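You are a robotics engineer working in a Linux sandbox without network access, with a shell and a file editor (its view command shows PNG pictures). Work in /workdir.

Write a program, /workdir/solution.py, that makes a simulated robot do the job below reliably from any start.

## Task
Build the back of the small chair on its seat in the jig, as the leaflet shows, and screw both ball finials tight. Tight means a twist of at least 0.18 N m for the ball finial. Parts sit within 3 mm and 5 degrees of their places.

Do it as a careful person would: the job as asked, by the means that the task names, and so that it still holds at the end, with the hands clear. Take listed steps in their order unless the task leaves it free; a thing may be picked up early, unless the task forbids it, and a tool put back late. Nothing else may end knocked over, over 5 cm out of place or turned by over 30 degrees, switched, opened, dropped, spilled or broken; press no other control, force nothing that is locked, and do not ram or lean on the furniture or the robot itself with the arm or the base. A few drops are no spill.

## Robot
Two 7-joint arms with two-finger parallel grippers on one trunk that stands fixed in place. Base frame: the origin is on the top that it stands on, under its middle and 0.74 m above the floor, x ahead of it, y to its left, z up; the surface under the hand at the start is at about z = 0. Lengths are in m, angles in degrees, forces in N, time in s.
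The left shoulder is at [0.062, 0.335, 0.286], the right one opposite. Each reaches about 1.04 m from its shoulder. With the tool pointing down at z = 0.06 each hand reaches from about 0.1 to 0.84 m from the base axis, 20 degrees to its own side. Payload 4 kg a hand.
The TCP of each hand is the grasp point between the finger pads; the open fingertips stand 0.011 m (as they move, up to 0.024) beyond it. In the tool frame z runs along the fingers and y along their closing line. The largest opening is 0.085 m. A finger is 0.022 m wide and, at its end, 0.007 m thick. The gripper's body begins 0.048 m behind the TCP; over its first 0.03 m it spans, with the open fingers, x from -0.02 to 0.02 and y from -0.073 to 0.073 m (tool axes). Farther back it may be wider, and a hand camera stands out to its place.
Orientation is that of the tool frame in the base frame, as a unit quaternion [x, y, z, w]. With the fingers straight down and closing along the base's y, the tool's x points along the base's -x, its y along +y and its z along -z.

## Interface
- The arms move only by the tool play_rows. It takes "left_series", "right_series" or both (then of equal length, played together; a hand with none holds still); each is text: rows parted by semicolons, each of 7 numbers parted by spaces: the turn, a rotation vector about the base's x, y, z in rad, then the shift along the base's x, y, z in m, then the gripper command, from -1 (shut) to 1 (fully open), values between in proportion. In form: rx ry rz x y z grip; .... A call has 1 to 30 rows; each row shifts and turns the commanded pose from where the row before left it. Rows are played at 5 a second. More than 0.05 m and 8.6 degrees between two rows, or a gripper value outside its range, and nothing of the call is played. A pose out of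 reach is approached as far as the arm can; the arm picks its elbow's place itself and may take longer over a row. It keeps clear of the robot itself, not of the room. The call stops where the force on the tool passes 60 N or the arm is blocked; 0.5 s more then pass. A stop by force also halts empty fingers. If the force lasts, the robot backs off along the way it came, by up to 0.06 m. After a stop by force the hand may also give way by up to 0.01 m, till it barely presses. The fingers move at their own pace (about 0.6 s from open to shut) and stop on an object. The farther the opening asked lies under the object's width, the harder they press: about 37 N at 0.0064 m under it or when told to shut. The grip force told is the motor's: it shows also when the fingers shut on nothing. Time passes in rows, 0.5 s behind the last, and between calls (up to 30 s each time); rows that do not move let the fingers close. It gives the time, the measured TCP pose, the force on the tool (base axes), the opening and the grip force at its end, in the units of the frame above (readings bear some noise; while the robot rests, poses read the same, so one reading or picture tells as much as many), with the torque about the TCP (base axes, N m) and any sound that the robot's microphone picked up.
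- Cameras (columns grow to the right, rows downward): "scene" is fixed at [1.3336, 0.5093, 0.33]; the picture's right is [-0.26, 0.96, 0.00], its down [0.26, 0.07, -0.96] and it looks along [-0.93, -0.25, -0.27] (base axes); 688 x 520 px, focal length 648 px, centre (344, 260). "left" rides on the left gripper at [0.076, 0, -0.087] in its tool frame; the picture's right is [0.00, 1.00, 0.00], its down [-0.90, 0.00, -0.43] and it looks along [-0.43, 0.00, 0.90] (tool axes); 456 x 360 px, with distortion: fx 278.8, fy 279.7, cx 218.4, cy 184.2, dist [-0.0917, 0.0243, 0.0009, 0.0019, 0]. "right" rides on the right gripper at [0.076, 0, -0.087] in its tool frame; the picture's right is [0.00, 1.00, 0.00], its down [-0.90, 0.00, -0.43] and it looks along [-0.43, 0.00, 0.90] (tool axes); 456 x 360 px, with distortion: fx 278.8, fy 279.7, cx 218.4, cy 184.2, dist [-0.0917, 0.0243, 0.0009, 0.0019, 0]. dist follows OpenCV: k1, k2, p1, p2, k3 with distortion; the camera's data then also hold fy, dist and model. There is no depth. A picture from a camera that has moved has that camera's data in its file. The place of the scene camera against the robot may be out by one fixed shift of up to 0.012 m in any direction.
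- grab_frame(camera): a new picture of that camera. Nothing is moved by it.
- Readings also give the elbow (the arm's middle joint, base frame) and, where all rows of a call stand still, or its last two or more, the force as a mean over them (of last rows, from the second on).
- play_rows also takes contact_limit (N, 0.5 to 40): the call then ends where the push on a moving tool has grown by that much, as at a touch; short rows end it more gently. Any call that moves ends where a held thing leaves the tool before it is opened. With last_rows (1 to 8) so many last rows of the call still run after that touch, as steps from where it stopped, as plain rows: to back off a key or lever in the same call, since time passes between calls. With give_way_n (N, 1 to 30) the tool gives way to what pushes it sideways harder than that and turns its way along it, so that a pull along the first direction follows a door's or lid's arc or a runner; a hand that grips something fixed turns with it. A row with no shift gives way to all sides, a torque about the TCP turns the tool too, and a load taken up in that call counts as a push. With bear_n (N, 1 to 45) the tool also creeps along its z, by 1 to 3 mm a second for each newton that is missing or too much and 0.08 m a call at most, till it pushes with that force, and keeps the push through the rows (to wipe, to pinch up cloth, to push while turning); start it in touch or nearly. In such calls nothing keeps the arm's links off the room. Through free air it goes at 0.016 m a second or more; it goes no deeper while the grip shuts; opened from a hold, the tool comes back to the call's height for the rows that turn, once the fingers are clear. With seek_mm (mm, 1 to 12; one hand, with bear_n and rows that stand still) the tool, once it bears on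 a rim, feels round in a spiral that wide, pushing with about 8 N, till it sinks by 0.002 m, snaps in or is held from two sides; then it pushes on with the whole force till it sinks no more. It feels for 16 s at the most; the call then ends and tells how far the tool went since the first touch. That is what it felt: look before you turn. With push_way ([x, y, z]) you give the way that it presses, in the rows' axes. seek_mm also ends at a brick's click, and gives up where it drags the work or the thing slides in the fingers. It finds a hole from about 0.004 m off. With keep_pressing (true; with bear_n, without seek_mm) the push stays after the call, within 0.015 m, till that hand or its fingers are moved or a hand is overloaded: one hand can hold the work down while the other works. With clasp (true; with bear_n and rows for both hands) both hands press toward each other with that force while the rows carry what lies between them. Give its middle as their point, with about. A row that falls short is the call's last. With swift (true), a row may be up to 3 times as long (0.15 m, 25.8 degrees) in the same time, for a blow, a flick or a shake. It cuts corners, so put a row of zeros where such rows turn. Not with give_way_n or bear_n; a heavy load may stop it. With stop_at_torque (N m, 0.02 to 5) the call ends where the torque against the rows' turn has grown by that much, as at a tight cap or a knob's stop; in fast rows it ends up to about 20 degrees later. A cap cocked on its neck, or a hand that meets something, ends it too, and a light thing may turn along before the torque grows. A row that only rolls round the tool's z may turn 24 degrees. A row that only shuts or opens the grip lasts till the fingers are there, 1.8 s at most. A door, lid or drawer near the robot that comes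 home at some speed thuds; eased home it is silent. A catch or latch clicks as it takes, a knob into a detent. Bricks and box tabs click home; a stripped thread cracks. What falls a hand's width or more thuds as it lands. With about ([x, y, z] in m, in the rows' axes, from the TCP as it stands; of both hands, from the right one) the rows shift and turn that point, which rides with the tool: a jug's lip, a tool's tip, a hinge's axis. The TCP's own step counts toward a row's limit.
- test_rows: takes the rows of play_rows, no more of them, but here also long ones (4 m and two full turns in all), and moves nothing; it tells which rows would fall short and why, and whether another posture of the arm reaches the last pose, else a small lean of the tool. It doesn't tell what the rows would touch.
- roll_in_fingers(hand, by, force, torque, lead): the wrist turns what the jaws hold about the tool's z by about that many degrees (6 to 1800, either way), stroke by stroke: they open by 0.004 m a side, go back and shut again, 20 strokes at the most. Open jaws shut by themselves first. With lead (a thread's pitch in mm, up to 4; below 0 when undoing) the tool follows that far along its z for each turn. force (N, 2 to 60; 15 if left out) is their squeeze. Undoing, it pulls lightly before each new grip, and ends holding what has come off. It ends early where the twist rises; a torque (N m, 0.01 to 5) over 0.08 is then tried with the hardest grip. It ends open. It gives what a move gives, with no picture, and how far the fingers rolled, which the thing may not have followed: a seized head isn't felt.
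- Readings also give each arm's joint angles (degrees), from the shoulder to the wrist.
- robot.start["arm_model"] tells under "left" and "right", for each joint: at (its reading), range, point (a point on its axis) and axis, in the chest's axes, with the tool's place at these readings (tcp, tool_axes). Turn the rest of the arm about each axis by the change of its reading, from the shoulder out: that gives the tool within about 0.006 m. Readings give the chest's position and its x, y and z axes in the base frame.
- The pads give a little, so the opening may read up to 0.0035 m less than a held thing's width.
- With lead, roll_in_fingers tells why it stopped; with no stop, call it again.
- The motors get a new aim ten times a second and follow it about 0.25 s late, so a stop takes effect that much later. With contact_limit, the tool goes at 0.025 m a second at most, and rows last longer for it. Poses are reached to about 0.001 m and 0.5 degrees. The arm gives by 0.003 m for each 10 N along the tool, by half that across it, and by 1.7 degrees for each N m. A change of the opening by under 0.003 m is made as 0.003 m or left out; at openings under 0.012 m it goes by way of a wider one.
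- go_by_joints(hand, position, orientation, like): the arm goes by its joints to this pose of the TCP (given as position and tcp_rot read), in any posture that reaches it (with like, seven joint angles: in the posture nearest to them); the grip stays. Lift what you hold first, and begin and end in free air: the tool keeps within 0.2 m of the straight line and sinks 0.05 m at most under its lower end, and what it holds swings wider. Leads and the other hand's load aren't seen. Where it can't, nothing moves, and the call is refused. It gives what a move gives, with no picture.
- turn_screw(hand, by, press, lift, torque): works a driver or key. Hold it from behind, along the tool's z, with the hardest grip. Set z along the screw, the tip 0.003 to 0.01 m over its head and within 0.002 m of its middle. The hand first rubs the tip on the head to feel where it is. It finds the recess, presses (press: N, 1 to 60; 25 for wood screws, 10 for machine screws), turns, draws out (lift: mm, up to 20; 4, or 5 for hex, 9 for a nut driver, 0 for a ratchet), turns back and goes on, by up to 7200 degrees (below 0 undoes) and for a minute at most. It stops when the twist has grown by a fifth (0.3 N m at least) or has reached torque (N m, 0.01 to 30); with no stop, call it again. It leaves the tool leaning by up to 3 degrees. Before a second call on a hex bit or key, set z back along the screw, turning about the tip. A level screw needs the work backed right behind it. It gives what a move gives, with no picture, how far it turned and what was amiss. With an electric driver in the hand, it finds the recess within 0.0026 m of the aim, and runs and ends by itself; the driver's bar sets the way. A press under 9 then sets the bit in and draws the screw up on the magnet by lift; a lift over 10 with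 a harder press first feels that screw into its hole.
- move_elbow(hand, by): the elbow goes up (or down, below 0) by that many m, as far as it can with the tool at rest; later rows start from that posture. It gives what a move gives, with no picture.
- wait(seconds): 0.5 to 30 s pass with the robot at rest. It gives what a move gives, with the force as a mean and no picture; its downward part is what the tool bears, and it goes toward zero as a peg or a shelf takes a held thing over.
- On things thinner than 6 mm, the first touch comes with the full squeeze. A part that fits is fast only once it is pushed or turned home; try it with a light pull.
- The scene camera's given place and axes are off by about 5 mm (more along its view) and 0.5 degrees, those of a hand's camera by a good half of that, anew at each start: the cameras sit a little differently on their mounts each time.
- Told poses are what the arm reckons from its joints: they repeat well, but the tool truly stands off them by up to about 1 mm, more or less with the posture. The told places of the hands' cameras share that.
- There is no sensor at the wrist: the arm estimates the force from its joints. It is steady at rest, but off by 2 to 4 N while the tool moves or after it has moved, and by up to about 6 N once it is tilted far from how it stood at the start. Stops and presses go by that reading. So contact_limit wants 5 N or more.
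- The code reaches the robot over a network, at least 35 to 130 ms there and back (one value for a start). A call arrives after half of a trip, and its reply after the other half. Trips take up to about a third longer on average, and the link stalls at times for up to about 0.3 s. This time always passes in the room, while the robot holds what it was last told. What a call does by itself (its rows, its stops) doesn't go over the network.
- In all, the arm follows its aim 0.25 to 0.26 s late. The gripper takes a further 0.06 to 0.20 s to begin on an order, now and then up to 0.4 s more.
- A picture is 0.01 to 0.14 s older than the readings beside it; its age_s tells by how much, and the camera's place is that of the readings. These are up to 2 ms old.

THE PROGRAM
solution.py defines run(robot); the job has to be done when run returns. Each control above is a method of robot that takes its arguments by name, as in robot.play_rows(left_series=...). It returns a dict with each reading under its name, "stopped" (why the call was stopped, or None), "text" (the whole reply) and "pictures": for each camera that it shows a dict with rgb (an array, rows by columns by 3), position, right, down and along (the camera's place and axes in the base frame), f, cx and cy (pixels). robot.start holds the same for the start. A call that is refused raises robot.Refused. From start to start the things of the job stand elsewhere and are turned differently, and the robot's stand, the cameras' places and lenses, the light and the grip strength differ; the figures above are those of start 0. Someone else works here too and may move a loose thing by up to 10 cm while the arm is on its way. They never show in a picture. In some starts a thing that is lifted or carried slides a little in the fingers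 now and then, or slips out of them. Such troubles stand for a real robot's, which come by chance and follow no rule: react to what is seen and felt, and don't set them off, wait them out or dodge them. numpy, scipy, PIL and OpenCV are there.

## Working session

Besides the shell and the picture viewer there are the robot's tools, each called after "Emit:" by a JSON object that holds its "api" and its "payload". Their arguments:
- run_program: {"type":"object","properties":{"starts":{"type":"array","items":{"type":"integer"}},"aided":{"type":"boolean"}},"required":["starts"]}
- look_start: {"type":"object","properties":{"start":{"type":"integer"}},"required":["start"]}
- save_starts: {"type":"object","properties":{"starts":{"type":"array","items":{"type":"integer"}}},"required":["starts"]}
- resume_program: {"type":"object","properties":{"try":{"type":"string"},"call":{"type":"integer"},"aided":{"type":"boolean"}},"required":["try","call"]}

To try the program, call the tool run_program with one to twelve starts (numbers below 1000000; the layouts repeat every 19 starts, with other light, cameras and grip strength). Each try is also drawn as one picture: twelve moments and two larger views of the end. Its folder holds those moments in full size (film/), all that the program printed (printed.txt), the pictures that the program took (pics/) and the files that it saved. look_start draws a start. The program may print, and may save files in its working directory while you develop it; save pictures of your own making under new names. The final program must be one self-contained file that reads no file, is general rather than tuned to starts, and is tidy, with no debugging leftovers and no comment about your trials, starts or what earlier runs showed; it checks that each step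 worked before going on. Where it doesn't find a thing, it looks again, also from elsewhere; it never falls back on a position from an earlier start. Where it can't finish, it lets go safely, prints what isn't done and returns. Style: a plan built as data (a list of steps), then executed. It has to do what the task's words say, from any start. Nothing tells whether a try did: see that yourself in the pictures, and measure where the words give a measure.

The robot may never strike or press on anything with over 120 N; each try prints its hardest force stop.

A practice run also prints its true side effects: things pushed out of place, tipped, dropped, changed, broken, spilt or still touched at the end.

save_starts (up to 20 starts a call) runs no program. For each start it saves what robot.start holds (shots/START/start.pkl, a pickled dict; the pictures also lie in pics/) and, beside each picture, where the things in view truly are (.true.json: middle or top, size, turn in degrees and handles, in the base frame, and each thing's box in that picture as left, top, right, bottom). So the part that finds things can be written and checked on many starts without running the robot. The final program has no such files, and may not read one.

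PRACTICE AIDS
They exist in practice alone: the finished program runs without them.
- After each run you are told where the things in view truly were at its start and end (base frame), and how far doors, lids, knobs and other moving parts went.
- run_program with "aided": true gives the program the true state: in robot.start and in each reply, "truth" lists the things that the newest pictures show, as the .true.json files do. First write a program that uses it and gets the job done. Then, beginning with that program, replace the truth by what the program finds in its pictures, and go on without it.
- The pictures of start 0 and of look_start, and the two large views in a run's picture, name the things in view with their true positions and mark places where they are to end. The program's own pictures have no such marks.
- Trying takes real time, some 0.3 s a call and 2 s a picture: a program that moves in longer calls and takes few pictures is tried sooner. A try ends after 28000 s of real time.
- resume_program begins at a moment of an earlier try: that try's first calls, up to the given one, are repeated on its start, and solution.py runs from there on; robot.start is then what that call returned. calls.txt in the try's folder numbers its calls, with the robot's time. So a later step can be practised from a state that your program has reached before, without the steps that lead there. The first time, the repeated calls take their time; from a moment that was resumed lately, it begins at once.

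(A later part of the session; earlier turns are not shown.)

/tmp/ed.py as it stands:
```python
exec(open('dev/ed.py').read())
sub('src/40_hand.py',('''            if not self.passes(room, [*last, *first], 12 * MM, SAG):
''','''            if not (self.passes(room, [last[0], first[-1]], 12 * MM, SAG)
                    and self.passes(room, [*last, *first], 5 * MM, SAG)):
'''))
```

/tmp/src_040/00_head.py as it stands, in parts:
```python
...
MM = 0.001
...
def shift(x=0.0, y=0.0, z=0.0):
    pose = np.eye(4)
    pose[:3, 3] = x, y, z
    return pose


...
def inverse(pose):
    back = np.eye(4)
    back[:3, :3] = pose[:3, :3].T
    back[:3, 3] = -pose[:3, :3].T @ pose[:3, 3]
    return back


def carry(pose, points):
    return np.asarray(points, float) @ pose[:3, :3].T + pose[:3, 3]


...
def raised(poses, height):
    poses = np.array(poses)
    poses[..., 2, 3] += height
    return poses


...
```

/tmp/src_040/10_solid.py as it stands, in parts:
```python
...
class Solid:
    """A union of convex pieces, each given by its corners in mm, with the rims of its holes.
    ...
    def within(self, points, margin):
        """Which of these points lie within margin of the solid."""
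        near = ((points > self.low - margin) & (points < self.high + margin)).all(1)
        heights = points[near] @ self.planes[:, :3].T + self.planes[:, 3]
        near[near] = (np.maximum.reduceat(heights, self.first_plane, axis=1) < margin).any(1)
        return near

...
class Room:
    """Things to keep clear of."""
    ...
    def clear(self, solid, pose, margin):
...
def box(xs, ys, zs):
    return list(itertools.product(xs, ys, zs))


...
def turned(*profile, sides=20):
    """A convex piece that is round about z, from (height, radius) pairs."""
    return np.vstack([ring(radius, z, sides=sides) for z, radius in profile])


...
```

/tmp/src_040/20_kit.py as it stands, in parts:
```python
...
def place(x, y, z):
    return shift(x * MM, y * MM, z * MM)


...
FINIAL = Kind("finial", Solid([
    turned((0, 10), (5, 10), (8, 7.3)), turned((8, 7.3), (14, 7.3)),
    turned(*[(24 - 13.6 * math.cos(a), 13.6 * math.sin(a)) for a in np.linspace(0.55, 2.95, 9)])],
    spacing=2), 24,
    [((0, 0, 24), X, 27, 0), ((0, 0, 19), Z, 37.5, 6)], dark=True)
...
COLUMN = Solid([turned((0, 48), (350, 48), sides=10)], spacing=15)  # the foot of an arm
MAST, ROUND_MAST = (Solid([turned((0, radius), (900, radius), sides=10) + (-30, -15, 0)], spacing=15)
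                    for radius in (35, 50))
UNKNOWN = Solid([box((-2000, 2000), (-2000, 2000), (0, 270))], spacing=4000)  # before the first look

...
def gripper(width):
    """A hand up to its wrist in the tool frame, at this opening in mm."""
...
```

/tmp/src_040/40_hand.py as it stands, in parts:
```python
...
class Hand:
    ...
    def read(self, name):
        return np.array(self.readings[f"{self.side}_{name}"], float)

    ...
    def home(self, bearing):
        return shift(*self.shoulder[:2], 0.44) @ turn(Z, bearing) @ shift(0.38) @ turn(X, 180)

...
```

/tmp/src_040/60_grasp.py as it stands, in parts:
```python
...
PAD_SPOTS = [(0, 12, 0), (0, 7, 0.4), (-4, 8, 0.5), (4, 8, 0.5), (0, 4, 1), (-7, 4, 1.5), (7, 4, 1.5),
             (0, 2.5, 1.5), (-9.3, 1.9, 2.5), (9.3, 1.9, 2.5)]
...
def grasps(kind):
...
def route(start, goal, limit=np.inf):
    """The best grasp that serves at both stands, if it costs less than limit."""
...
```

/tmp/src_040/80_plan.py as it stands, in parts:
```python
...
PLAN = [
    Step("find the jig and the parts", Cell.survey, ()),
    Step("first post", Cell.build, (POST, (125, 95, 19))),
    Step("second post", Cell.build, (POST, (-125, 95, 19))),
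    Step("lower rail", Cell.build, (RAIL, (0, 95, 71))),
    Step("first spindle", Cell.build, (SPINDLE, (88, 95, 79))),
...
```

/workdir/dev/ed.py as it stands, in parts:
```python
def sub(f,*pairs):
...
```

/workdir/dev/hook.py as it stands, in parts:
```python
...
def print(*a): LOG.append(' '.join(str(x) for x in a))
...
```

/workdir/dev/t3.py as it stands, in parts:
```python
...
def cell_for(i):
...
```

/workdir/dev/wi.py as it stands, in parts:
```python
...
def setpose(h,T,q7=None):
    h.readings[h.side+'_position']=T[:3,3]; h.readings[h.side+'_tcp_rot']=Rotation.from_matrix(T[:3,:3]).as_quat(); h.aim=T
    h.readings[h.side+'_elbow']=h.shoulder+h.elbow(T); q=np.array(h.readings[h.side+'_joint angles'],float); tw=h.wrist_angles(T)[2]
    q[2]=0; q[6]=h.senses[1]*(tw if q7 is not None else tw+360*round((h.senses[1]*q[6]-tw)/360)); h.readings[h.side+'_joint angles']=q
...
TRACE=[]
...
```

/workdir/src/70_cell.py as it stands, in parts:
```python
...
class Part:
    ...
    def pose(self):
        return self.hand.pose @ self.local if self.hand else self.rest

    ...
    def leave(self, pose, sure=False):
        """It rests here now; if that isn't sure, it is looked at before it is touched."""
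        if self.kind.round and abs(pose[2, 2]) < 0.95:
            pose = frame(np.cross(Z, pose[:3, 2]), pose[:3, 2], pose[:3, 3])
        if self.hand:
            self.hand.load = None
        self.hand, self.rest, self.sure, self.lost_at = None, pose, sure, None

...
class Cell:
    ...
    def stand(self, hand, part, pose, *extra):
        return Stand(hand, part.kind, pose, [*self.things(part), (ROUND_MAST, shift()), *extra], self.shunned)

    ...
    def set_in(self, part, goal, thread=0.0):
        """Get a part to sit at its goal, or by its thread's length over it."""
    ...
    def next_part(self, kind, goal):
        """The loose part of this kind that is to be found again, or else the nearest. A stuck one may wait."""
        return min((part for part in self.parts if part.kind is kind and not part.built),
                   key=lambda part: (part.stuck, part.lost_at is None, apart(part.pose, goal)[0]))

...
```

```bash
cd /workdir; cat dev/mk.sh dev/ed.py dev/st.py dev/nom.py dev/wh.py dev/res.py dev/lg.py dev/inj2.py; ls runs | tail -20
```

```text
#!/bin/sh
cd /workdir; cat src/*.py dev/hook.py dev/wrap.py "$@" > solution.py; python3 -m py_compile solution.py && echo built
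def sub(f,*pairs):
    f='/workdir/'+f; s=open(f).read()
    for a,b in pairs:
        if isinstance(a,tuple):
            i=s.index(a[0]); j=s.index(a[1],i) if a[1] else len(s); s=s[:i]+b+s[j:]
        else:
            assert s.count(a)==1,(f,a,s.count(a)); s=s.replace(a,b)
    open(f,'w').write(s)
# offline: rebuild a Cell from a run's saved state.  c,S=revive(run,call)
exec(open('dev/t4.py').read().split("if __name__")[0])
KINDS={k.name:k for k in (POST,SPINDLE,SPLAT,RAIL,CREST,FINIAL)}
_w=open('dev/wrap.py').read(); exec(_w[_w.index('def restore'):_w.index("wrap(Cell,'next_part'")])
class Fake:
    class Refused(Exception): pass
    def __init__(s,st): s.start=st
def revive(run,call=10**9):
    S=load(run); n=int(run.split('start')[1])%19
    st=pickle.load(open(f'shots/{n}/start.pkl','rb'))
    s=[s for s in pickle.load(open(f'runs/{run}/states.pkl','rb')) if s['n']<=call][-1]
    c=Cell(Fake(st)); restore(c,s)
    c.left.readings.update([x for x in S if int(x['tag'])<=call][-1]['read'])
    for h in c.hands: h.aim=h.pose
    return c,S
# nominal kinematic run: rows and foot heights per carry
import sys; A=sys.argv[1:]; sys.argv=['x']
exec(open('dev/wi.py').read().split("if __name__")[0])
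H=[]
def play(h,poses,**k):
    for T in poses:
        setpose(h,T)
        if h.load: H.append(carry(h.load.pose,h.load.kind.solid.corners)[:,2].min())
Hand.play=play
for i in eval(A[0]):
    c=cell_for(i); setpose(c.right,c.lookout,0); setpose(c.left,c.left.home(-20),0); out=[]; t0=time.time()
    for step in PLAN[1:-1]:
        k,spot=step.arguments[:2]; g=c.jig@place(*spot); H.clear(); TRACE.clear()
        try: p=c.next_part(k,g); c.set_in(p,g,0.006*(k is FINIAL))
        except Setback as e: out.append('FAIL %s %s'%(k.name,e)); break
        except ValueError: continue
        p.leave(g,True); p.built=True; out.append("%s%d:%s"%(k.name[:2],len(H),'/'.join('%.0f'%(x*1000) for x in np.percentile(H,[25,50,75]))))
    print(i,*out,'%.0fs'%(time.time()-t0))
# what-if with parts lying close to things: nudges needed.  wh.py new|old from to
import sys; A=sys.argv[1:]; sys.argv=['x']
exec(open('dev/wi.py').read().split("if __name__")[0])
if A[0]=='old':
    s=open('/tmp/src_039/70_cell.py').read(); import textwrap
    exec(textwrap.dedent(s[s.index('    def shoves'):s.index('    def strokes')])); Cell.shoves=shoves
N=[]
def nudge(c,p):
    st=next(c.strokes(p),None)
    if not st: raise Setback('no way')
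    N.append((carry(inverse(c.jig),st[3]+c.jig[:3,3])[:2]*1000).round().astype(int).tolist()); P=shift(*st[3]*max(0.3,1-0.006/np.linalg.norm(st[3])))@p.pose
    room=Room(c.things(p))
    if not inside(c.things(p),(carry(P,p.kind.solid.middle)*(1,1,0)+(lowest(p.kind.solid,P)[2]-0.001)*Z)[None],0.001)[0]:
        while room.clear(p.kind.solid,raised(P,-0.001),0): P=raised(P,-0.001)
    p.leave(P,True)
Cell.nudge=nudge
_rr=random_rest
def random_rest(c,p,rng):
    skins=np.vstack([s for *_,s in Room(c.things(p)).things])
    while True:
        P=_rr(c,p,rng)
        m=carry(inverse(c.jig)@P,p.kind.solid.middle)
        if openness(p.kind,P,skins)<0.1 and not (abs(m[0])<0.15 and 0.068<m[1]<0.121): return P
from collections import Counter
tally=Counter()
for seed in range(int(A[1]),int(A[2])):
    stages=[4,5,6,7,8,8,9,10,11,3,2]; stage=stages[seed%len(stages)]; c,p,g,th=trial(seed%19,stage,seed); P=inverse(c.jig)@p.pose; t0=time.time(); msgs=[]; N.clear()
    for _ in range(2):
        try: c.let_go(); c.set_in(p,g,th); break
        except Setback as e: msgs.append(str(e)[-22:])
    key='FAIL' if len(msgs)==2 else min(len(N),4); tally[key]+=1
    if key not in (0,1): print(seed,stage,p.kind.name,key,(carry(P,p.kind.solid.middle)*1000).round(),'az%.0f up%.0f'%(azimuth(P[:3,:3]@p.kind.axis),np.degrees(np.arccos(P[2,2].clip(-1,1)))),set(msgs),N[:6],'%.0fs'%(time.time()-t0),flush=True)
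print(tally)
# res.py RUN CALL [steps]: build a dev solution that goes on from the last saved state at or before CALL
import sys,pickle,subprocess,numpy as np
run,call=sys.argv[1],int(sys.argv[2]); steps=int(sys.argv[3]) if len(sys.argv)>3 else 99
s=[s for s in pickle.load(open(f'/workdir/runs/{run}/states.pkl','rb')) if s['n']<=call][-1]
np.set_printoptions(threshold=10**6,precision=7,suppress=True,linewidth=10**6)
open('/tmp/extra.py','w').write(f'''
from numpy import array, float32
STATE={s!r}
_done=sum(p[4] for p in STATE['parts'])
def _res(c): restore(c,STATE); [log('mount',h.mount.error) for h in c.hands[:0]]
PLAN[:]=[Step('restore',_res,()),*PLAN[1+_done:][:{steps}]]
''')
subprocess.run(['/workdir/dev/mk.sh','/tmp/extra.py',*sys.argv[4:]]); print('resume at call',s['n'])
# compact log: runs of 'lower' lines folded
import sys,re
for run in sys.argv[1].split(','):
    out=[];acc=[]
    for l in open(f'/workdir/runs/{run}/log.txt').read().split('\n'):
        m=re.match(r'\s+\[(\d+) \d+s\] lower \((.*?)\) h (\S+) of (\d+)',l)
        if m:
            if not acc: acc=['   [%s] lower/%s:'%(m[1],m[4])]
            acc.append(m[3]); continue
        if acc: out.append(' '.join(acc)); acc=[]
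        if 'go_by_joints None' in l or 'roll_in_fingers' in l: continue
        out.append(re.sub(r' +',' ',l)[:170])
    a,b=(int(x) for x in (sys.argv[2:4] or (0,9999)))
    print(run); print('\n'.join(out[a:b]))

# ---- fault injection
INJECT={POST:1,RAIL:1,CREST:1,SPINDLE:1,SPLAT:2,FINIAL:1}; ROWS={POST:16,RAIL:25,SPINDLE:18,SPLAT:18,CREST:25,FINIAL:25}; LANE=1; SCREW=False
RNG=None; COUNT=[None]; DROPS={}; POLICY=['']
def J(c,p): return (carry(inverse(c.jig),p)*1000).round().astype(int)
_shift_part=Cell.shift_part; _carry_low=Cell.carry_low
def carry_low(c,h,p,hold):
    if POLICY[0]=='lane': _carry_low(c,h,p,hold)
Cell.carry_low=carry_low
def shift_part(c,h,p,way,watched=False):
    global RNG,CELL
    CELL=c
    if RNG is None: RNG=np.random.default_rng(int(np.sum(SPY.start['pictures']['scene']['rgb'])))
    POLICY[0]='lane' if RNG.random()<LANE else 'high'
    COUNT[0]=int(RNG.integers(3,ROWS[p.kind])) if watched and DROPS.get(p,0)<INJECT.get(p.kind,0) else None
    try: return _shift_part(c,h,p,way,watched)
    finally: COUNT[0]=None
Cell.shift_part=shift_part
_watch=Cell.watch
def watch(c,p):
    COUNT[0]=None; _watch(c,p)
Cell.watch=watch
_play=Hand.play
def play(h,poses,**o):
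    if h.load and COUNT[0] is not None and not o:
        if COUNT[0]<len(poses):
            n=COUNT[0]; COUNT[0]=None; p=h.load; DROPS[p]=DROPS.get(p,0)+1
            k=max(0,n-20)
            if k: _play(h,poses[:k])
            rows=h.series(poses[k:n+2])[h.side+'_series'].split('; '); g=2*min(h.width+(22 if h.load.kind is POST else 6),85)/85-1
            rows=[r if i<n-k else r.rsplit(' ',1)[0]+' %.4f'%g for i,r in enumerate(rows)]
            h.call('play_rows',**{h.side+'_series':'; '.join(rows)}); h.aim=h.pose
            at=J(CELL,p.pose[:3,3]); h.call('wait',seconds=6)
            T=SPY.grab_frame(camera='scene')['truth']; SHOTS.pop()
            T=[t for t in T if kind_of(t['name']) is p.kind and not any(o is not p and np.linalg.norm(carry(o.pose,o.kind.solid.middle)-t['centre'])<0.012 for o in CELL.parts)]
            print('DROP',p.kind.name,POLICY[0],'row',n,'at',at,'->',[(J(CELL,np.array(t['centre'])).tolist(),t['tilt']) for t in T])
            if any(t['centre'][2]<-0.1 and tuple(t['centre']) not in GONE for t in T): p.gone=True; GONE.update(tuple(t['centre']) for t in T if t['centre'][2]<-0.1)
            poses=[h.aim]*4
        else: COUNT[0]-=len(poses)
    return _play(h,poses,**o)
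GONE=set()
Hand.play=play
def _found(c,o,b,p,g):
    if o and b: print('FOUND',p.kind.name,J(c,carry(p.pose,p.kind.solid.middle)),'up',(inverse(c.jig)@p.pose)[:3,2].round(2))
    if o: p.was_lost=False
wrap(Cell,'confirm',_found,lambda c,p,g:getattr(p,'was_lost',False))
wrap(Part,'lose',lambda p,o,b:setattr(p,'was_lost',True))
if not SCREW:
    def screw_on(c,kind,spot,thread):
        goal=c.jig@place(*spot); part=c.next_part(kind,goal); c.set_in(part,goal,thread*MM); part.built=True
    PLAN[:]=[Step(s.title,screw_on,s.arguments) if s.action is Cell.screw_on else s for s in PLAN[:-1]]
def carry_out(cell, step):
    nowhere=0
    for _ in range(ATTEMPTS):
        try:
            cell.let_go(); step.action(cell, *step.arguments); print(f"done: {step.title}"); return True
        except (Setback, cell.robot.Refused) as setback:
            print(f"{step.title}: {setback}"); nowhere+='nowhere' in str(setback) or 'no way' in str(setback)
        if nowhere>1 or any(getattr(p,'gone',0) and not p.built for p in cell.parts): break
    if not step.arguments or step.arguments[0] in (POST,RAIL): return False
    p=cell.next_part(step.arguments[0],cell.jig@place(*step.arguments[1]))
    p=next((o for o in cell.parts if o in DROPS and not o.built),p); p.built=True; print('GIVEN UP',step.title); return True
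def save_shots():
    pickle.dump(SHOTS,open('shots.pkl','wb')); open('log.txt','w').write('\n'.join(LOG)+'\n')

wrap(Cell,'nudge',lambda c,o,b,p:log('nudged',p.kind.name,b,'->',J(c,carry(p.pose,p.kind.solid.middle))),lambda c,p:J(c,carry(p.pose,p.kind.solid.middle)))
wrap(Cell,'hand_over',lambda c,o,b,p,*a:log('handed over',p.kind.name),lambda c,p,*a:log('hand over',p.kind.name))
040_start154
040_start155
040_start156
040_start157
040_start158
040_start159
040_start160
040_start161
041_start156
042_start156
043_start162
043_start163
043_start164
043_start165
043_start166
043_start167
043_start168
043_start169
043_start170
043_start171
```

```bash
cd /workdir; cat src/*.py > /tmp/clean_043.py; cp -r src /tmp/src_043; python3 dev/lg.py 043_start162 | grep -n -i -E "nudg|DROP|FOUND|GIVEN|no way|done" | cut -c1-150 | head -90; python3 dev/lg.py 043_start166 | grep -n -i -E "nudg|DROP splat|FOUND splat|GIVEN|no way" | cut -c1-150 | head -40
```

```text
11:done: find the jig and the parts
13:DROP post lane row 8 at [-145 93 89] -> [([-162, 93, 141], 0)]
18:FOUND post [-281 143 13] up [-0.97 0.23 -0.07]
27:done: first post
30:DROP post lane row 9 at [-200 93 105] -> [([-92, 106, 46], 90)]
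35:FOUND post [-92 104 46] up [ 1. 0.05 -0.01]
36: [271 440s] nudged post [-92 104 46] -> [-105 97 46]
39: [300 486s] nudged post [-92 104 46] -> [-100 117 46]
42: [324 515s] nudged post [-100 111 44] -> [-87 118 44]
46:FOUND post [-99 109 48] up [ 1. 0.06 -0.01]
47: [382 617s] nudged post [-99 109 48] -> [-112 101 48]
49: [405 647s] nudged post [-99 109 46] -> [-112 101 46]
51: [429 679s] nudged post [-100 109 46] -> [-113 101 46]
54: [448 703s] nudged post [-100 109 46] -> [-87 116 46]
56: [470 727s] nudged post [-99 111 45] -> [-112 103 45]
58: [491 754s] nudged post [-100 109 46] -> [-87 101 46]
60: [513 782s] nudged post [-99 109 46] -> [-112 102 46]
62: [537 815s] nudged post [-100 109 46] -> [-87 116 46]
64: [560 841s] nudged post [-99 109 47] -> [-86 117 47]
67: [581 865s] nudged post [-100 111 46] -> [-113 103 46]
69: [603 894s] nudged post [-99 109 46] -> [-112 101 46]
71: [624 922s] nudged post [-100 109 46] -> [-87 101 46]
73: [651 956s] nudged post [-100 109 46] -> [-87 117 46]
75: [673 982s] nudged post [-100 111 45] -> [-87 103 45]
77: [696 1009s] nudged post [-99 109 46] -> [-86 117 46]
80: [723 1043s] nudged post [-100 111 45] -> [-87 118 45]
82: [747 1076s] nudged post [-99 112 44] -> [-92 125 44]
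86:FOUND post [-96 137 32] up [1. 0.03 0.08]
95:done: second post
99:DROP lower rail lane row 15 at [253 -17 182] -> [([208, -73, 29], 163)]
104:FOUND lower rail [209 -73 30] up [-0.29 -0. -0.96]
105: [951 1403s] nudged lower rail [209 -73 30] -> [202 -86 30]
109:FOUND lower rail [208 -71 31] up [-0.29 0. -0.96]
110: [1015 1519s] nudged lower rail [208 -71 31] -> [200 -84 31]
115:FOUND lower rail [211 -75 29] up [-0.29 0. -0.96]
116: [1077 1637s] nudged lower rail [211 -75 29] -> [211 -90 29]
118: [1104 1688s] nudged lower rail [209 -73 30] -> [209 -88 30]
121: [1132 1736s] nudged lower rail [209 -74 30] -> [204 -60 30]
124: [1159 1776s] nudged lower rail [209 -68 30] -> [209 -53 30]
127: [1182 1807s] nudged lower rail [210 -68 30] -> [202 -81 30]
132:FOUND lower rail [210 -68 29] up [-0.29 -0. -0.96]
133: [1247 1928s] nudged lower rail [210 -68 29] -> [210 -83 29]
135: [1272 1973s] nudged lower rail [210 -68 29] -> [203 -81 29]
139:FOUND lower rail [210 -68 29] up [-0.28 0. -0.96]
140: [1331 2092s] nudged lower rail [210 -68 29] -> [203 -81 29]
144:FOUND lower rail [210 -68 30] up [-0.29 0. -0.96]
145: [1390 2212s] nudged lower rail [210 -68 30] -> [210 -83 30]
147: [1414 2256s] nudged lower rail [210 -67 30] -> [203 -80 30]
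152:FOUND lower rail [209 -67 30] up [-0.29 0. -0.96]
155: [1470 2364s] nudged lower rail [209 -67 30] -> [209 -37 30]
176:done: lower rail
178:DROP spindle lane row 1 at [-233 23 75] -> [([-259, -62, 31], 93)]
185:FOUND spindle [-259 -62 32] up [ 0.11 -0.99 -0.03]
190:done: first spindle
192:DROP spindle lane row 0 at [-293 26 74] -> [([-269, -46, 31], 93)]
197:FOUND spindle [-269 -49 32] up [ 0.22 -0.97 -0.03]
202:done: second spindle
204:DROP spindle lane row 7 at [-220 92 73] -> [([-229, 204, 8], 92)]
209:FOUND spindle [-230 203 8] up [ 0.73 0.68 -0.03]
218:done: third spindle
222:DROP spindle lane row 3 at [-339 64 74] -> [([-319, 133, 8], 92)]
227:FOUND spindle [-319 130 8] up [ 1. 0.07 -0.03]
228:fourth spindle: there is no way to grasp the spindle
230:fourth spindle: there is no way to grasp the spindle
231:GIVEN UP fourth spindle
243:FOUND splat [-316 -54 85] up [ 0. -0.12 0.99]
245:DROP splat lane row 3 at [-315 -46 46] -> [([-385, -53, 28], 90)]
250:FOUND splat [-385 -55 28] up [-0.75 0.67 -0. ]
257:DROP splat lane row 6 at [ 76 -44 105] -> [([-4, -41, 41], 90)]
262:FOUND splat [ -4 -43 41] up [-0.99 -0.11 0. ]
268:done: splat
271:DROP crest rail lane row 8 at [285 -22 90] -> [([288, -26, 42], 8)]
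276:FOUND crest rail [290 -25 43] up [ 0.13 -0. 0.99]
281:done: crest rail
284:DROP finial lane row 11 at [293 160 61] -> [([308, 174, 13], 83)]
290:FOUND finial [308 174 13] up [-0.14 0.98 0.15]
296:done: first finial
300:DROP finial lane row 1 at [363 28 53] -> [([426, -66, 13], 83)]
305:FOUND finial [428 -66 14] up [-0.6 0.77 0.22]
310:done: second finial
123:DROP splat lane row 3 at [-150 -25 85] -> [([-261, -90, 17], 90)]
128:FOUND splat [-262 -90 18] up [-1. 0.01 0. ]
129: [1056 1791s] nudged splat [-262 -90 18] -> [-247 -90 18]
133:FOUND splat [-257 -92 17] up [-1. 0.04 0.03]
134: [1112 1864s] nudged splat [-257 -92 17] -> [-257 -122 17]
138:FOUND splat [-257 -93 17] up [-1. 0.05 0.03]
139: [1170 1947s] nudged splat [-257 -93 17] -> [-257 -108 17]
143:FOUND splat [-257 -92 17] up [-1. 0.05 0.03]
144: [1236 2034s] nudged splat [-257 -92 17] -> [-257 -107 17]
149:FOUND splat [-256 -91 17] up [-1. 0.05 0.04]
150: [1293 2106s] nudged splat [-256 -91 17] -> [-264 -104 17]
154:FOUND splat [-261 -102 4] up [-1. -0.01 -0. ]
160:DROP splat lane row 9 at [70 14 97] -> [([-3, -9, 41], 90)]
165:FOUND splat [-4 -9 41] up [-0.99 -0.1 0. ]
```

```bash
cd /workdir; cat dev/wrap.py dev/hook.py; cat dev/wi.py
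```

```text
# ---- dev wrapper
import traceback
VERBOSE=False
def kind_of(n): return POST if 'post' in n else SPINDLE if 'spindle' in n else SPLAT if 'splat' in n else RAIL if 'lower' in n else CREST if 'crest' in n else FINIAL if 'finial' in n else None
def terr(kind,pose):
    best=None
    for t in SPY.truth or []:
        if kind_of(t['name']) is kind:
            d=carry(pose,kind.solid.middle)-np.array(t['centre'])
            if best is None or np.linalg.norm(d)<best[0]: best=(np.linalg.norm(d),'err%s tilt%s/%.0f'%((d*1000).round(1),t.get('tilt'),np.degrees(np.arccos(np.clip(pose[2,2],-1,1)))))
    return best[1] if best else ''
def log(*a): print('   [%d %.0fs]'%(SPY.n,SPY.last['t']),*a)
def wrap(cls,name,after=None,before=None):
    f=getattr(cls,name)
    def g(self,*a,**k):
        b=before(self,*a,**k) if before else None
        out=f(self,*a,**k)
        if after: after(self,out,b,*a,**k)
        return out
    setattr(cls,name,g)
LASTFIT=[None]
_best_fit=best_fit
def best_fit(*a,**k):
    LASTFIT[0]=_best_fit(*a,**k); return LASTFIT[0]
def q(): return 'q%.2f n%d'%LASTFIT[0][1:]
def _survey(c,*_):
    log('jig',(c.jig[:3,3]*1000).round(1),'yaw %.2f'%azimuth(c.jig[:3,0]),'rack',(carry(inverse(c.jig),c.rack[:3,3])*1000).round(1),'%.2f'%azimuth(c.rack[:3,0]),'lost',[p.kind.name for p in c.parts if p.lost_at is not None])
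    for h in c.hands: log(h.side,(h.mount.error[:3]*1000).round(1),np.degrees(h.mount.error[3:]).round(2),'cast %.2f'%h.mount.cast)
wrap(Cell,'post_lookout',_survey)
wrap(Cell,'confirm',lambda c,o,b,p,g:log('confirm',p.kind.name,o,q(),terr(p.kind,p.pose)))
wrap(Cell,'watch',lambda c,o,b,p,*a:log('watch',q(),'seen',((LASTFIT[0].pose-b)[:3,3]*1000).round(1),'%.1f'%apart(LASTFIT[0].pose,b)[1],'MOVED' if apart(p.pose,b)[0]>1e-4 else '',terr(p.kind,p.pose)),lambda c,p,*a:p.pose)
wrap(Cell,'inspect',lambda c,o,b,p,goal,*a:log('inspect',q(),'off',(np.array(p.off(goal))*(1000,1000,1)).round(1),terr(p.kind,p.pose)))
wrap(Cell,'pick',lambda c,o,b,h,p,hold:log('picked',p.kind.name,'tilt %.0f cost %.1f open %d width %.1f'%(np.degrees(np.arccos(np.clip(-h.pose[2,2],-1,1))),hold.cost,hold.opening,h.width)))
wrap(Cell,"search",lambda c,o,b,v,k,*g:log('search',k.name,[('%.2f'%f.quality,f.count) for f in o[:3]]))
wrap(Cell,'lower',lambda c,o,b,h,p,hold,a:log('lower',a,'h %.1f of %.0f'%(o*1000,hold.lead*1000),'w %.1f'%h.width))
wrap(Hand,'screw',lambda h,o,b:log('screw',o,'q7 %.0f'%h.read('joint angles')[6],'w %.1f'%h.width))
_follow=Hand.follow
def follow(h,path):
    q0=h.read('joint angles')
    try: _follow(h,path)
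    except Setback as e:
        log('follow failed',len(path),'goal',path[-1][:3,3],path[-1][:3,2],'miss',((h.pose-path[-1])[:3,3]*1000).round(1),'%.1f'%apart(h.pose,path[-1])[1],'q',q0.round(),h.read('joint angles').round(),'min ease %.0f'%h.ease(np.array(path),180).min(),SPY.text.split('chest axes')[-1].split('\n',1)[-1][:200].replace('\n',' | '))
        raise
Hand.follow=follow
_shut=Cell.shut_on
def shut_on(c,h,p,hold):
    w=[]; j=h.jaws
    def jaws(o): j(o); w.append(round(h.width,1))
    h.jaws=jaws
    try: return _shut(c,h,p,hold)
    except Setback: log('shut widths',w,'expected',hold.grasp.width,'miss',((h.pose-hold.pose@hold.grasp.pose)[:3,3]*1000).round(1)); raise
    finally: del h.jaws
Cell.shut_on=shut_on
STATES=[]
KINDS={k.name:k for k in (POST,SPINDLE,SPLAT,RAIL,CREST,FINIAL)}
def snap(c,*a):
    if c.lookout is None: return
    STATES.append(dict(n=SPY.n,jig=c.jig,rack=c.rack,leaflet=c.fixtures[2][1],table=c.table.corners[ConvexHull(c.table.corners).vertices]/MM,lookout=c.lookout,
        mounts=[(h.mount.error.copy(),h.mount.cast) for h in c.hands],shunned=list(c.shunned),parts=[(p.kind.name,p.rest,p.sure,p.lost_at,p.built) for p in c.parts]))
def restore(c,s):
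    c.jig,c.rack,c.lookout,c.shunned,c.unknown=s['jig'],s['rack'],s['lookout'],list(s['shunned']),[]
    c.table=Solid([s['table']],spacing=1000); c.fixtures=[(JIG,c.jig),(RACK,c.rack),(LEAFLET,s['leaflet'])]
    for h,(e,cast) in zip(c.hands,s['mounts']): h.mount.error,h.mount.cast=e.copy(),cast
    c.parts=[]
    for n,rest,sure,lost,built in s['parts']:
        p=Part(KINDS[n],rest,sure); p.lost_at,p.built=lost,built; c.parts.append(p)
wrap(Cell,'next_part',None,snap)
_run=run
def run(robot):
    global SPY
    SPY=Spy(robot)
    try: _run(SPY)
    except Exception: print(traceback.format_exc()[-1500:])
    log('end; cpu %.0f'%time.process_time())
    save_shots(); pickle.dump(STATES,open('states.pkl','wb'))

# ---- dev hooks
import pickle, time
np.set_printoptions(precision=2, suppress=True, linewidth=220)
SHOTS=[]; LOG=[]; say=print
def print(*a): LOG.append(' '.join(str(x) for x in a))
class Spy:
    def __init__(s,robot):
        s.robot=robot; s.start=robot.start; s.Refused=robot.Refused; s.last=dict(robot.start); s.n=0; s.truth=robot.start.get('truth'); s.text=''
    def __getattr__(s,name):
        def f(**k):
            s.n+=1
            out=getattr(s.robot,name)(**k); s.text=out['text']
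            if name=='grab_frame':
                s.last.update(out)
                pic=dict(out['pictures'][k['camera']]); pic['png']=cv2.imencode('.png',np.asarray(pic.pop('rgb'),np.uint8))[1]
                SHOTS.append(dict(pic=pic,cam=k['camera'],tag=str(s.n),truth=out.get('truth'),read={a:b for a,b in s.last.items() if a not in('pictures','text','truth','arm_model')}))
            elif name=='test_rows':
                if 'every row' not in out['text']: print('   [%d] test_rows:'%s.n,out['text'][:160].replace('\n',' | '))
            else:
                s.last.update(out)
                if name not in('play_rows','wait'): print('   [%d] %s'%(s.n,name),out['stopped'],out['text'].split('chest axes')[-1].split('\n',1)[-1][:200].replace('\n',' | ') if name!='go_by_joints' else '')
                elif out['stopped'] and 'contact_limit' not in k: print('   [%d] STOP'%s.n,out['stopped'][:200])
            if out.get('truth'): s.truth=out['truth']
            return out
        return f
def save_shots():
    pickle.dump(SHOTS,open('shots.pkl','wb')); open('log.txt','w').write('\n'.join(LOG)+'\n')
    say(' | '.join(l[:90] for l in LOG if l[:1]!=' ' and not l.startswith(('done','stopped')))[-600:])
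# what-if: kinematic stand-in, random resting poses
import sys; ARGS=sys.argv[1:]; sys.argv=['x','[]']
exec(open('dev/t3.py').read())
def setpose(h,T,q7=None):
    h.readings[h.side+'_position']=T[:3,3]; h.readings[h.side+'_tcp_rot']=Rotation.from_matrix(T[:3,:3]).as_quat(); h.aim=T
    h.readings[h.side+'_elbow']=h.shoulder+h.elbow(T); q=np.array(h.readings[h.side+'_joint angles'],float); tw=h.wrist_angles(T)[2]
    q[2]=0; q[6]=h.senses[1]*(tw if q7 is not None else tw+360*round((h.senses[1]*q[6]-tw)/360)); h.readings[h.side+'_joint angles']=q
def play(h,poses,**k):
    for T in poses: setpose(h,T)
Hand.play=play; Hand.reaches=lambda h,path: h.ease(np.array(path),181).min()>-3
def call(h,control,**k):
    if control=='go_by_joints': setpose(h,shift(*k['position'])@turn(Rotation.from_quat(k['orientation']).as_rotvec()),0)
Hand.call=call
def jaws(h,o): h.opening=o; h.readings[h.side+'_width']=o*MM
Hand.jaws=jaws
TRACE=[]
def reach_for(c,h,p,hold): h.jaws(hold.opening); c.travel(h,raised(hold.pose@hold.grasp.pose,HOVER)); h.play([hold.pose@hold.grasp.pose]); TRACE.append('%s:%d'%(desc(hold),hold.grasp.width))
def shut_on(c,h,p,hold): h.jaws(hold.grasp.width); return inverse(hold.grasp.pose)
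def insert(c,h,p,hold,pecks): h.play([hold.pose@inverse(p.local)]); TRACE.append('>'+desc(hold)); return True
Cell.reach_for,Cell.shut_on,Cell.insert=reach_for,shut_on,insert
Cell.watch=lambda c,p:None
def locate(c,p,goal): c.travel(c.right,c.wayside); p.sure=True
Cell.locate=locate
def inspect(c,p,*a): c.travel(c.right,c.lookout); p.sure=True
Cell.inspect=inspect
def random_rest(c,part,rng):
    k=part.kind; room=Room(c.things(part))
    while True:
        if k.axis[0]: R=turn(X,rng.choice([0,90,270,180] if k is RAIL else [0,90,270]))
        else: R=turn(X,{POST:92,SPINDLE:92,SPLAT:90,FINIAL:83}[k])
        T=c.jig@place(rng.uniform(-450,500),rng.uniform(-170,330),0)@turn(Z,rng.uniform(0,360))@R@shift(*-k.solid.middle)
        T=raised(T,-carry(T,k.solid.corners)[:,2].min())
        for z in (0,0.037,0.024):
            P=raised(T,z); mid=carry(P,k.solid.middle)*(1,1,0)+(z-0.002)*Z
            if room.clear(k.solid,raised(P,0.0006),0.0003) and (z==0 or any(s.within(carry(inverse(p),mid)[None],0)[0] for s,p in c.fixtures[:2])): return P
def trial(layout,stage,seed):
    rng=np.random.default_rng(seed); c=cell_for(layout); TRACE.clear()
    for step in PLAN[1:stage]:
        k,spot=step.arguments[:2]; g=c.jig@place(*spot); p=c.next_part(k,g); p.leave(g,True); p.built=True
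    k,spot=PLAN[stage].arguments[:2]; g=c.jig@place(*spot); p=c.next_part(k,g); p.leave(random_rest(c,p,rng),True)
    setpose(c.right,c.wayside,0); setpose(c.left,c.left.home(-20),0); return c,p,g,0.006*(k is FINIAL)
if __name__=='__main__' and ARGS:
    from collections import Counter
    tally=Counter()
    for seed in range(*eval(ARGS[1])):
        stages=eval(ARGS[0]); stage=stages[seed%len(stages)]; c,p,g,th=trial(seed%19,stage,seed); P=inverse(c.jig)@p.pose; t0=time.time(); msgs=[]
        for _ in range(4):
            try: c.let_go(); c.set_in(p,g,th); break
            except Setback as e: msgs.append(str(e)[-22:])
        key='ok' if not msgs else 'late' if len(msgs)<4 else 'FAIL'; tally[p.kind.name,key]+=1
        if msgs or len(ARGS)>2: print(seed,stage,p.kind.name,key,(carry(P,p.kind.solid.middle)*1000).round(),'az%.0f up%.0f'%(azimuth(P[:3,:3]@p.kind.axis),np.degrees(np.arccos(P[2,2].clip(-1,1)))),dict(Counter(msgs)),*TRACE[:8],'%.0fs'%(time.time()-t0),flush=True)
    print(sorted(tally.items()))
```

```bash
cd /workdir; cat > /tmp/e1.py <<'EOF'
exec(open('dev/ed.py').read())
sub('src/20_kit.py',('''MAST, ROUND_MAST = (Solid([turned((0, radius), (900, radius), sides=10) + (-30, -15, 0)], spacing=15)
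                    for radius in (35, 50))
''','''MAST_FOOT = [turned((0, 50), (42, 50)), turned((42, 42), (88, 42)), box((-120, 78), (-28, 28), (88, 110))]
MAST, ROUND_MAST = (Solid([*MAST_FOOT, turned((0, radius), (900, radius), sides=10) + (-30, -15, 0)], spacing=15)
                    for radius in (35, 50))
'''))
EOF
python3 /tmp/e1.py; export OMP_NUM_THREADS=1; head -30 dev/t3.py; (time python3 dev/nom.py "range(19)") 2>&1 | tail -25
```

```text
exec(open('dev/all.py').read())
import json,sys
class Fake:
    class Refused(Exception): pass
    def __init__(s,st): s.start=st
def cell_for(i):
    st=pickle.load(open(f'shots/{i}/start.pkl','rb'))
    TR={}
    for f in glob.glob(f'shots/{i}/**/*.true.json',recursive=True):
        j=json.load(open(f)); j=j if isinstance(j,list) else j.get('things',j)
        for t in j: TR[(t['name'],tuple(t['centre']))]=t
    TR=list(TR.values()); c=Cell(Fake(st)); 
    p=min((np.array(t['centre']) for t in tru(TR,'post')),key=lambda c:c[0])
    c.jig=seat_true([dict(name='seat',centre=p+carry(turn(Z,45),(0.35,-0.09,0)))]); c.rack=c.jig@place(-315,25,0)
    lf=tru(TR,'leaflet')[0]; c.fixtures=[(JIG,c.jig),(RACK,c.rack),(LEAFLET,shift(*lf['centre'][:2])@turn(Z,lf['yaw']))]
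    c.parts=[Part(k,c.rack@p,True) for k,p in RACK_HOLES]+[Part(kind_of(t['name']),true_pose(t)) for t in TR if kind_of(t['name']) in (RAIL,CREST,FINIAL)]
    c.table=Solid([carry(c.jig,np.array(box((-0.7,0.7),(-0.2,0.5),(-0.05,0.3))))/MM],spacing=1000); c.unknown=[]; room=Room(c.things())
    back=carry(c.jig,(0,.095,.17))
    for aside in sorted(range(-60, 61, 10), key=abs):
        sight = unit(c.jig[:3, :3] @ heading(90 + aside) - 0.36 * Z)
        c.lookout = frame(np.cross(Z, sight), sight, back - 0.4 * sight) @ turn(X, -8) @ inverse(CAMERA)
        if c.right.ease(c.lookout) > 18 and c.right.passes(room, [c.lookout], 0.03): break
    else: aside=None
    c.aside=aside
    return c
def desc(h):
    T=h.pose@h.grasp.pose; return 't%.0f c%.1f'%(np.degrees(np.arccos(-T[2,2].clip(-1,1))),h.cost)
if __name__=='__main__':
  for i in eval(sys.argv[1]):
    c=cell_for(i); out=[]; t0=time.time()
0 po30:84/89/89 po26:63/104/104 lo105:90/95/95 sp42:50/54/74 sp41:50/59/74 sp39:62/65/74 sp40:50/74/74 sp36:74/85/94 cr56:55/90/139 fi73:50/155/239 fi51:56/96/244 11s
1 po30:84/89/89 po26:63/104/104 lo107:90/95/95 sp42:50/54/74 sp41:50/59/74 sp39:62/65/74 sp40:50/74/74 sp36:74/85/94 cr60:84/90/124 fi51:52/57/191 fi64:47/62/93 7s
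2 po30:84/89/89 po26:63/104/104 lo62:90/90/112 sp42:50/54/74 sp41:50/59/74 sp39:62/65/74 sp40:50/74/74 sp36:74/85/94 cr109:83/85/90 fi55:49/57/135 fi66:56/133/213 7s
3 po30:84/89/89 po26:63/104/104 lo60:90/95/95 sp44:65/74/80 sp41:59/74/79 sp39:62/65/74 sp40:50/74/74 sp36:74/85/94 cr60:66/90/124 fi37:50/74/248 fi50:56/103/244 8s
4 po30:84/89/89 po26:63/104/104 lo57:90/90/125 sp42:50/54/74 sp41:50/59/74 sp39:62/65/74 sp40:50/74/74 sp36:74/85/94 cr48:78/90/169 fi50:46/56/192 fi60:54/62/249 7s
5 po31:74/89/89 po23:55/97/104 lo74:90/95/206 sp48:74/104/134 sp46:74/94/134 sp39:74/74/120 sp38:74/74/93 sp36:74/85/94 cr60:70/90/124 fi39:53/58/249 fi114:44/47/84 8s
6 po30:84/89/89 po26:63/104/104 lo72:90/90/209 sp42:50/54/74 sp41:50/59/74 sp39:62/65/74 sp40:50/74/74 sp36:74/85/94 cr52:62/90/154 fi34:74/183/276 fi64:54/62/87 7s
7 po31:74/89/89 po23:55/97/104 lo60:90/95/95 sp50:74/89/134 sp46:74/94/134 sp39:74/74/120 sp38:74/74/93 sp36:74/85/94 cr61:55/90/120 fi62:56/87/136 fi46:56/241/309 9s
8 po30:84/89/89 po26:63/104/104 lo57:84/90/90 sp42:50/54/74 sp41:50/59/74 sp39:62/65/74 sp40:50/74/74 sp36:74/85/94 cr60:84/90/124 fi43:48/50/195 fi48:55/150/249 7s
9 po31:74/89/89 po23:55/97/104 lo60:81/90/90 sp48:74/104/134 sp46:74/94/134 sp39:74/74/120 sp38:74/74/93 sp36:74/85/94 cr46:82/90/176 fi49:53/58/168 fi54:50/244/256 7s
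10 po31:74/89/89 po23:55/97/104 lo72:90/95/185 sp48:74/104/134 sp46:74/94/134 sp39:74/74/120 sp38:74/74/93 sp36:74/85/94 cr59:70/90/127 fi45:54/58/166 fi70:45/70/90 7s
11 po30:84/89/89 po26:63/104/104 lo59:90/95/95 sp42:50/54/74 sp41:50/59/74 sp39:62/65/74 sp40:50/74/74 sp36:74/85/94 cr61:84/90/120 fi70:50/140/228 fi60:50/82/215 14s
12 po30:84/89/89 po26:63/104/104 lo53:76/84/105 sp42:50/54/74 sp41:50/59/74 sp39:62/65/74 sp40:50/74/74 sp36:74/85/94 cr107:83/85/90 fi51:53/57/155 fi59:57/75/248 7s
13 po30:84/89/89 po26:63/104/104 lo60:90/95/95 sp42:50/54/74 sp41:50/59/74 sp39:62/65/74 sp40:50/74/74 sp36:74/85/94 cr106:83/85/90 fi50:53/57/170 fi64:50/54/194 9s
14 po30:84/89/89 po26:63/104/104 lo75:90/95/198 sp42:50/54/74 sp41:50/59/74 sp39:62/65/74 sp40:50/74/74 sp36:74/85/94 cr57:70/90/135 fi54:55/57/135 fi62:50/52/63 7s
15 po30:84/89/89 po26:63/104/104 lo75:90/95/215 sp42:50/54/74 sp41:50/59/74 sp39:62/65/74 sp40:50/74/74 sp36:74/85/94 cr58:70/90/131 fi70:50/53/90 fi58:50/83/219 11s
16 po30:84/89/89 po23:55/97/104 lo60:84/90/90 sp42:50/54/74 sp41:50/59/74 sp37:50/65/74 sp42:50/74/74 sp36:74/85/94 cr59:84/90/127 fi74:50/52/89 fi106:46/49/87 8s
17 po30:84/89/89 po23:55/97/104 lo59:90/90/95 sp42:50/54/74 sp41:50/59/74 sp37:50/65/74 sp42:50/74/74 sp36:74/85/94 cr62:90/90/140 fi66:48/56/90 fi88:50/53/199 39s
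18 po30:84/89/89 po26:63/104/104 lo72:90/95/173 sp42:50/54/74 sp41:50/59/74 sp39:62/65/74 sp40:50/74/74 sp36:74/85/94 cr57:70/90/135 fi59:57/69/101 fi73:56/65/117 7s

real	3m9.580s
user	3m8.943s
sys	0m0.111s
```

```bash
cd /workdir; export OMP_NUM_THREADS=1; cat dev/all.py | head -20; cat > /tmp/tr.py <<'EOF'
import sys; A=sys.argv[1:]; sys.argv=['x']
exec(open('dev/wi.py').read().split("if __name__")[0])
if A[0]=='old':
    MAST, ROUND_MAST = (Solid([turned((0, radius), (900, radius), sides=10) + (-30, -15, 0)], spacing=15) for radius in (35, 50))
for i in (0,5,16,17):
    c=cell_for(i); setpose(c.right,c.lookout,0); setpose(c.left,c.left.home(-20),0); out=[]; TRACE.clear()
    for step in PLAN[1:9]:
        k,spot=step.arguments[:2]; g=c.jig@place(*spot)
        p=c.next_part(k,g); c.set_in(p,g,0.006*(k is FINIAL))
        p.leave(g,True); p.built=True
    print(i,*TRACE)
EOF
python3 /tmp/tr.py old & python3 /tmp/tr.py new > /tmp/new.txt; wait; cat /tmp/new.txt
```

```text
import glob
exec(''.join(open(f).read() for f in sorted(glob.glob('/workdir/src/*.py')))+open('/workdir/dev/dv.py').read())
0 t45 c5.0:24 >t45 c3.2 t45 c5.1:24 >t45 c3.0 t0 c0.2:30 >t0 c1.1 t0 c0.0:12 >t0 c0.1 t0 c0.0:12 >t0 c0.0 t0 c0.0:12 >t0 c0.0 t0 c0.0:12 >t0 c0.3 t0 c0.0:8 >t0 c0.0
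5 t45 c5.0:24 >t45 c3.0 t45 c5.7:24 >t45 c3.0 t0 c2.2:30 >t0 c1.1 t0 c0.0:12 >t0 c0.1 t0 c0.0:12 >t0 c0.0 t0 c0.0:12 >t0 c0.0 t0 c0.0:12 >t0 c0.5 t0 c0.0:8 >t0 c0.0
16 t45 c5.0:24 >t45 c3.0 t45 c5.4:24 >t45 c3.0 t0 c0.2:30 >t0 c1.1 t0 c0.0:12 >t0 c0.1 t0 c0.0:12 >t0 c0.0 t0 c0.0:12 >t0 c0.0 t0 c0.0:12 >t0 c0.5 t0 c0.0:8 >t0 c0.0
17 t45 c5.0:24 >t45 c3.0 t45 c5.4:24 >t45 c3.0 t0 c0.2:30 >t0 c1.0 t0 c0.0:12 >t0 c0.1 t0 c0.0:12 >t0 c0.0 t0 c0.0:12 >t0 c0.0 t0 c0.0:12 >t0 c0.5 t0 c0.0:8 >t0 c0.0
0 t45 c5.0:24 >t45 c3.2 t45 c5.6:24 >t45 c3.5 t0 c0.2:30 >t0 c1.1 t0 c0.0:12 >t0 c0.1 t0 c0.0:12 >t0 c0.0 t0 c0.0:12 >t0 c0.0 t0 c0.0:12 >t0 c0.3 t0 c0.0:8 >t0 c0.0
5 t45 c5.5:24 >t45 c3.5 t45 c5.7:24 >t45 c3.0 t0 c2.2:30 >t0 c1.1 t0 c0.0:12 >t0 c0.1 t0 c0.0:12 >t0 c0.0 t0 c0.0:12 >t0 c0.0 t0 c0.0:12 >t0 c0.5 t0 c0.0:8 >t0 c0.0
16 t45 c5.0:24 >t45 c3.0 t45 c5.4:24 >t45 c3.0 t0 c0.2:30 >t0 c1.1 t0 c0.0:12 >t0 c0.1 t0 c0.0:12 >t0 c0.0 t0 c0.0:12 >t0 c0.0 t0 c0.0:12 >t0 c0.5 t0 c0.0:8 >t0 c0.0
17 t45 c5.0:24 >t45 c3.0 t45 c5.4:24 >t45 c3.0 t0 c0.2:30 >t0 c1.0 t0 c0.0:12 >t0 c0.1 t0 c0.0:12 >t0 c0.0 t0 c0.0:12 >t0 c0.0 t0 c0.0:12 >t0 c0.5 t0 c0.0:8 >t0 c0.0
```

```bash
cd /workdir; export OMP_NUM_THREADS=1; cat > /tmp/tr2.py <<'EOF'
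import sys; A=sys.argv[1:]; sys.argv=['x']
exec(open('dev/wi.py').read().split("if __name__")[0])
NEW=MAST,ROUND_MAST
OLD=[Solid([turned((0, radius), (900, radius), sides=10) + (-30, -15, 0)], spacing=15) for radius in (35, 50)]
for i in (0,5,16):
  for name,(MAST,ROUND_MAST) in (('old',OLD),('new',NEW)):
    c=cell_for(i); setpose(c.right,c.lookout,0); setpose(c.left,c.left.home(-20),0)
    for step in PLAN[1:3]:
        k,spot=step.arguments[:2]; g=c.jig@place(*spot); p=c.next_part(k,g)
        w=route(c.stand(c.left,p,p.pose,(c.right.solid,c.right.pose)),c.stand(c.left,p,g,(c.right.solid,c.lookout)))
        T=w.take.pose@w.take.grasp.pose; idx=[j for j,x in enumerate(grasps(k)) if x is w.take.grasp][0]
        gaps=[]
        for piece in MAST_FOOT:
            R=Room([(Solid([piece],spacing=5),shift())])
            gaps.append(next((m for m in range(0,60) if not all(R.clear(gripper(w.take.opening),raised(T,h),m*MM) for h in (0,.012,.025,.05,.08))),60))
        print(i,name,'post at',(p.pose[:3,3]*1000).round(),'pad',PAD_SPOTS[idx%10],'open',w.take.opening,w.give.opening,'toolz',T[:3,2].round(2),'toolx',T[:3,0].round(2),'gaps',gaps,'%.2f %.2f'%(w.take.cost,w.give.cost))
        p.leave(g,True); p.built=True
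EOF
python3 /tmp/tr2.py
```

```text
0 old post at [170.  -0.   6.] pad (-7, 4, 1.5) open 33 46 toolz [-0.5  -0.5  -0.71] toolx [ 0.5   0.5  -0.71] gaps [60, 60, 60] 5.00 3.22
0 old post at [120. -50.   6.] pad (-7, 4, 1.5) open 33 46 toolz [ 0.5   0.5  -0.71] toolx [-0.5  -0.5  -0.71] gaps [20, 16, 0] 5.11 3.00
0 new post at [170.  -0.   6.] pad (-7, 4, 1.5) open 33 46 toolz [-0.5  -0.5  -0.71] toolx [ 0.5   0.5  -0.71] gaps [60, 60, 60] 5.00 3.22
0 new post at [120. -50.   6.] pad (-9.3, 1.9, 2.5) open 33 46 toolz [ 0.5   0.5  -0.71] toolx [-0.5  -0.5  -0.71] gaps [20, 17, 3] 5.62 3.50
5 old post at [ 99. -71.   6.] pad (0, 2.5, 1.5) open 33 46 toolz [-0.5  -0.5  -0.71] toolx [ 0.5   0.5  -0.71] gaps [36, 35, 0] 5.00 3.00
5 old post at [  49. -120.    6.] pad (0, 2.5, 1.5) open 33 46 toolz [ 0.5   0.5  -0.71] toolx [-0.5  -0.5  -0.71] gaps [47, 54, 60] 5.67 3.00
5 new post at [ 99. -71.   6.] pad (-9.3, 1.9, 2.5) open 33 46 toolz [-0.5  -0.5  -0.71] toolx [ 0.5   0.5  -0.71] gaps [35, 38, 2] 5.50 3.50
5 new post at [  49. -120.    6.] pad (0, 2.5, 1.5) open 33 46 toolz [ 0.5   0.5  -0.71] toolx [-0.5  -0.5  -0.71] gaps [47, 54, 60] 5.67 3.00
16 old post at [134. -35.   6.] pad (0, 2.5, 1.5) open 33 46 toolz [-0.5  -0.5  -0.71] toolx [ 0.5   0.5  -0.71] gaps [60, 60, 32] 5.00 3.00
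16 old post at [ 85. -85.   6.] pad (-7, 4, 1.5) open 33 46 toolz [ 0.5   0.5  -0.71] toolx [-0.5  -0.5  -0.71] gaps [29, 30, 35] 5.38 3.00
16 new post at [134. -35.   6.] pad (0, 2.5, 1.5) open 33 46 toolz [-0.5  -0.5  -0.71] toolx [ 0.5   0.5  -0.71] gaps [60, 60, 32] 5.00 3.00
16 new post at [ 85. -85.   6.] pad (0, 2.5, 1.5) open 33 46 toolz [ 0.5   0.5  -0.71] toolx [-0.5  -0.5  -0.71] gaps [29, 30, 32] 5.38 3.00
```

```bash
cd /workdir; export OMP_NUM_THREADS=1; cat dev/mast.py; cat > /tmp/tr3.py <<'EOF'
import sys; A=sys.argv[1:]; sys.argv=['x']
exec(open('dev/wi.py').read().split("if __name__")[0])
MAST,ROUND_MAST=[Solid([turned((0, radius), (900, radius), sides=10) + (-30, -15, 0)], spacing=15) for radius in (35, 50)]
for i in (0,5):
    c=cell_for(i); setpose(c.right,c.lookout,0); setpose(c.left,c.left.home(-20),0)
    for step in PLAN[1:3]:
        k,spot=step.arguments[:2]; g=c.jig@place(*spot); p=c.next_part(k,g)
        w=route(c.stand(c.left,p,p.pose,(c.right.solid,c.right.pose)),c.stand(c.left,p,g,(c.right.solid,c.lookout)))
        T=w.take.pose@w.take.grasp.pose; G=gripper(w.take.opening); P=Solid([MAST_FOOT[2]],spacing=2)
        for h in (0,.012,.025,.05):
            for j,piece in enumerate(G.pieces):
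                S=Solid([piece/MM],spacing=2); pts=carry(raised(T,h),S.skin); m=P.within(pts,0)
                q=S.within(carry(inverse(raised(T,h)),P.skin),0)
                if m.any() or q.any(): print(i,h,'piece',j,m.sum(),q.sum(),(np.vstack([pts[m],P.skin[q]]).min(0)*1000).round(),(np.vstack([pts[m],P.skin[q]]).max(0)*1000).round())
        p.leave(g,True); p.built=True
EOF
python3 /tmp/tr3.py
```

```text
# overlay of the mast model on pictures: mast.py "run:tag ..." 
import sys; A=sys.argv[1:]; sys.argv=['x']
exec(open('dev/st.py').read())
if len(A)>1: exec(open(A[1]).read())
ims=[]; cache={}
for w in A[0].split():
    run,tag=w.split(':')
    if run not in cache: cache={run:revive(run)}
    c,S=cache[run]; s=[s for s in S if int(s['tag'])==int(tag)][0]; v=mkview(s,(c.left if s['cam']=='left' else c.right).mount); sc=1.5
    im=cv2.resize((255*(v.rgb[...,::-1]/255.)**0.65).astype(np.uint8),None,fx=sc,fy=sc,interpolation=cv2.INTER_CUBIC)
    for piece in MAST.pieces:
        if piece[:,2].max()>0.5: piece=np.minimum(piece,(9,9,0.3))
        if carry(inverse(v.pose),piece)[:,2].min()>0.01: cv2.polylines(im,[cv2.convexHull(np.round(v.project(piece)[0]*sc).astype(np.int32))],True,(0,255,0),1)
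    cv2.putText(im,w[-7:]+str((v.pose[:3,3]*1000).round()),(3,14),0,0.5,(0,255,255),1); ims.append(im)
while len(ims)%2: ims.append(ims[0]*0)
cv2.imwrite('/tmp/m.png',np.vstack([np.hstack(ims[i:i+2]) for i in range(0,len(ims),2)]))
0 0.012 piece 5 1 0 [ 76. -28.  90.] [ 76. -28.  90.]
0 0.025 piece 5 1 0 [ 76. -28. 103.] [ 76. -28. 103.]
5 0 piece 4 4 3 [ 76. -27.  88.] [ 78. -20.  93.]
5 0.012 piece 4 8 4 [ 75. -28.  93.] [ 78. -20. 105.]
5 0.025 piece 4 2 6 [ 76. -28. 106.] [ 78. -25. 110.]
```

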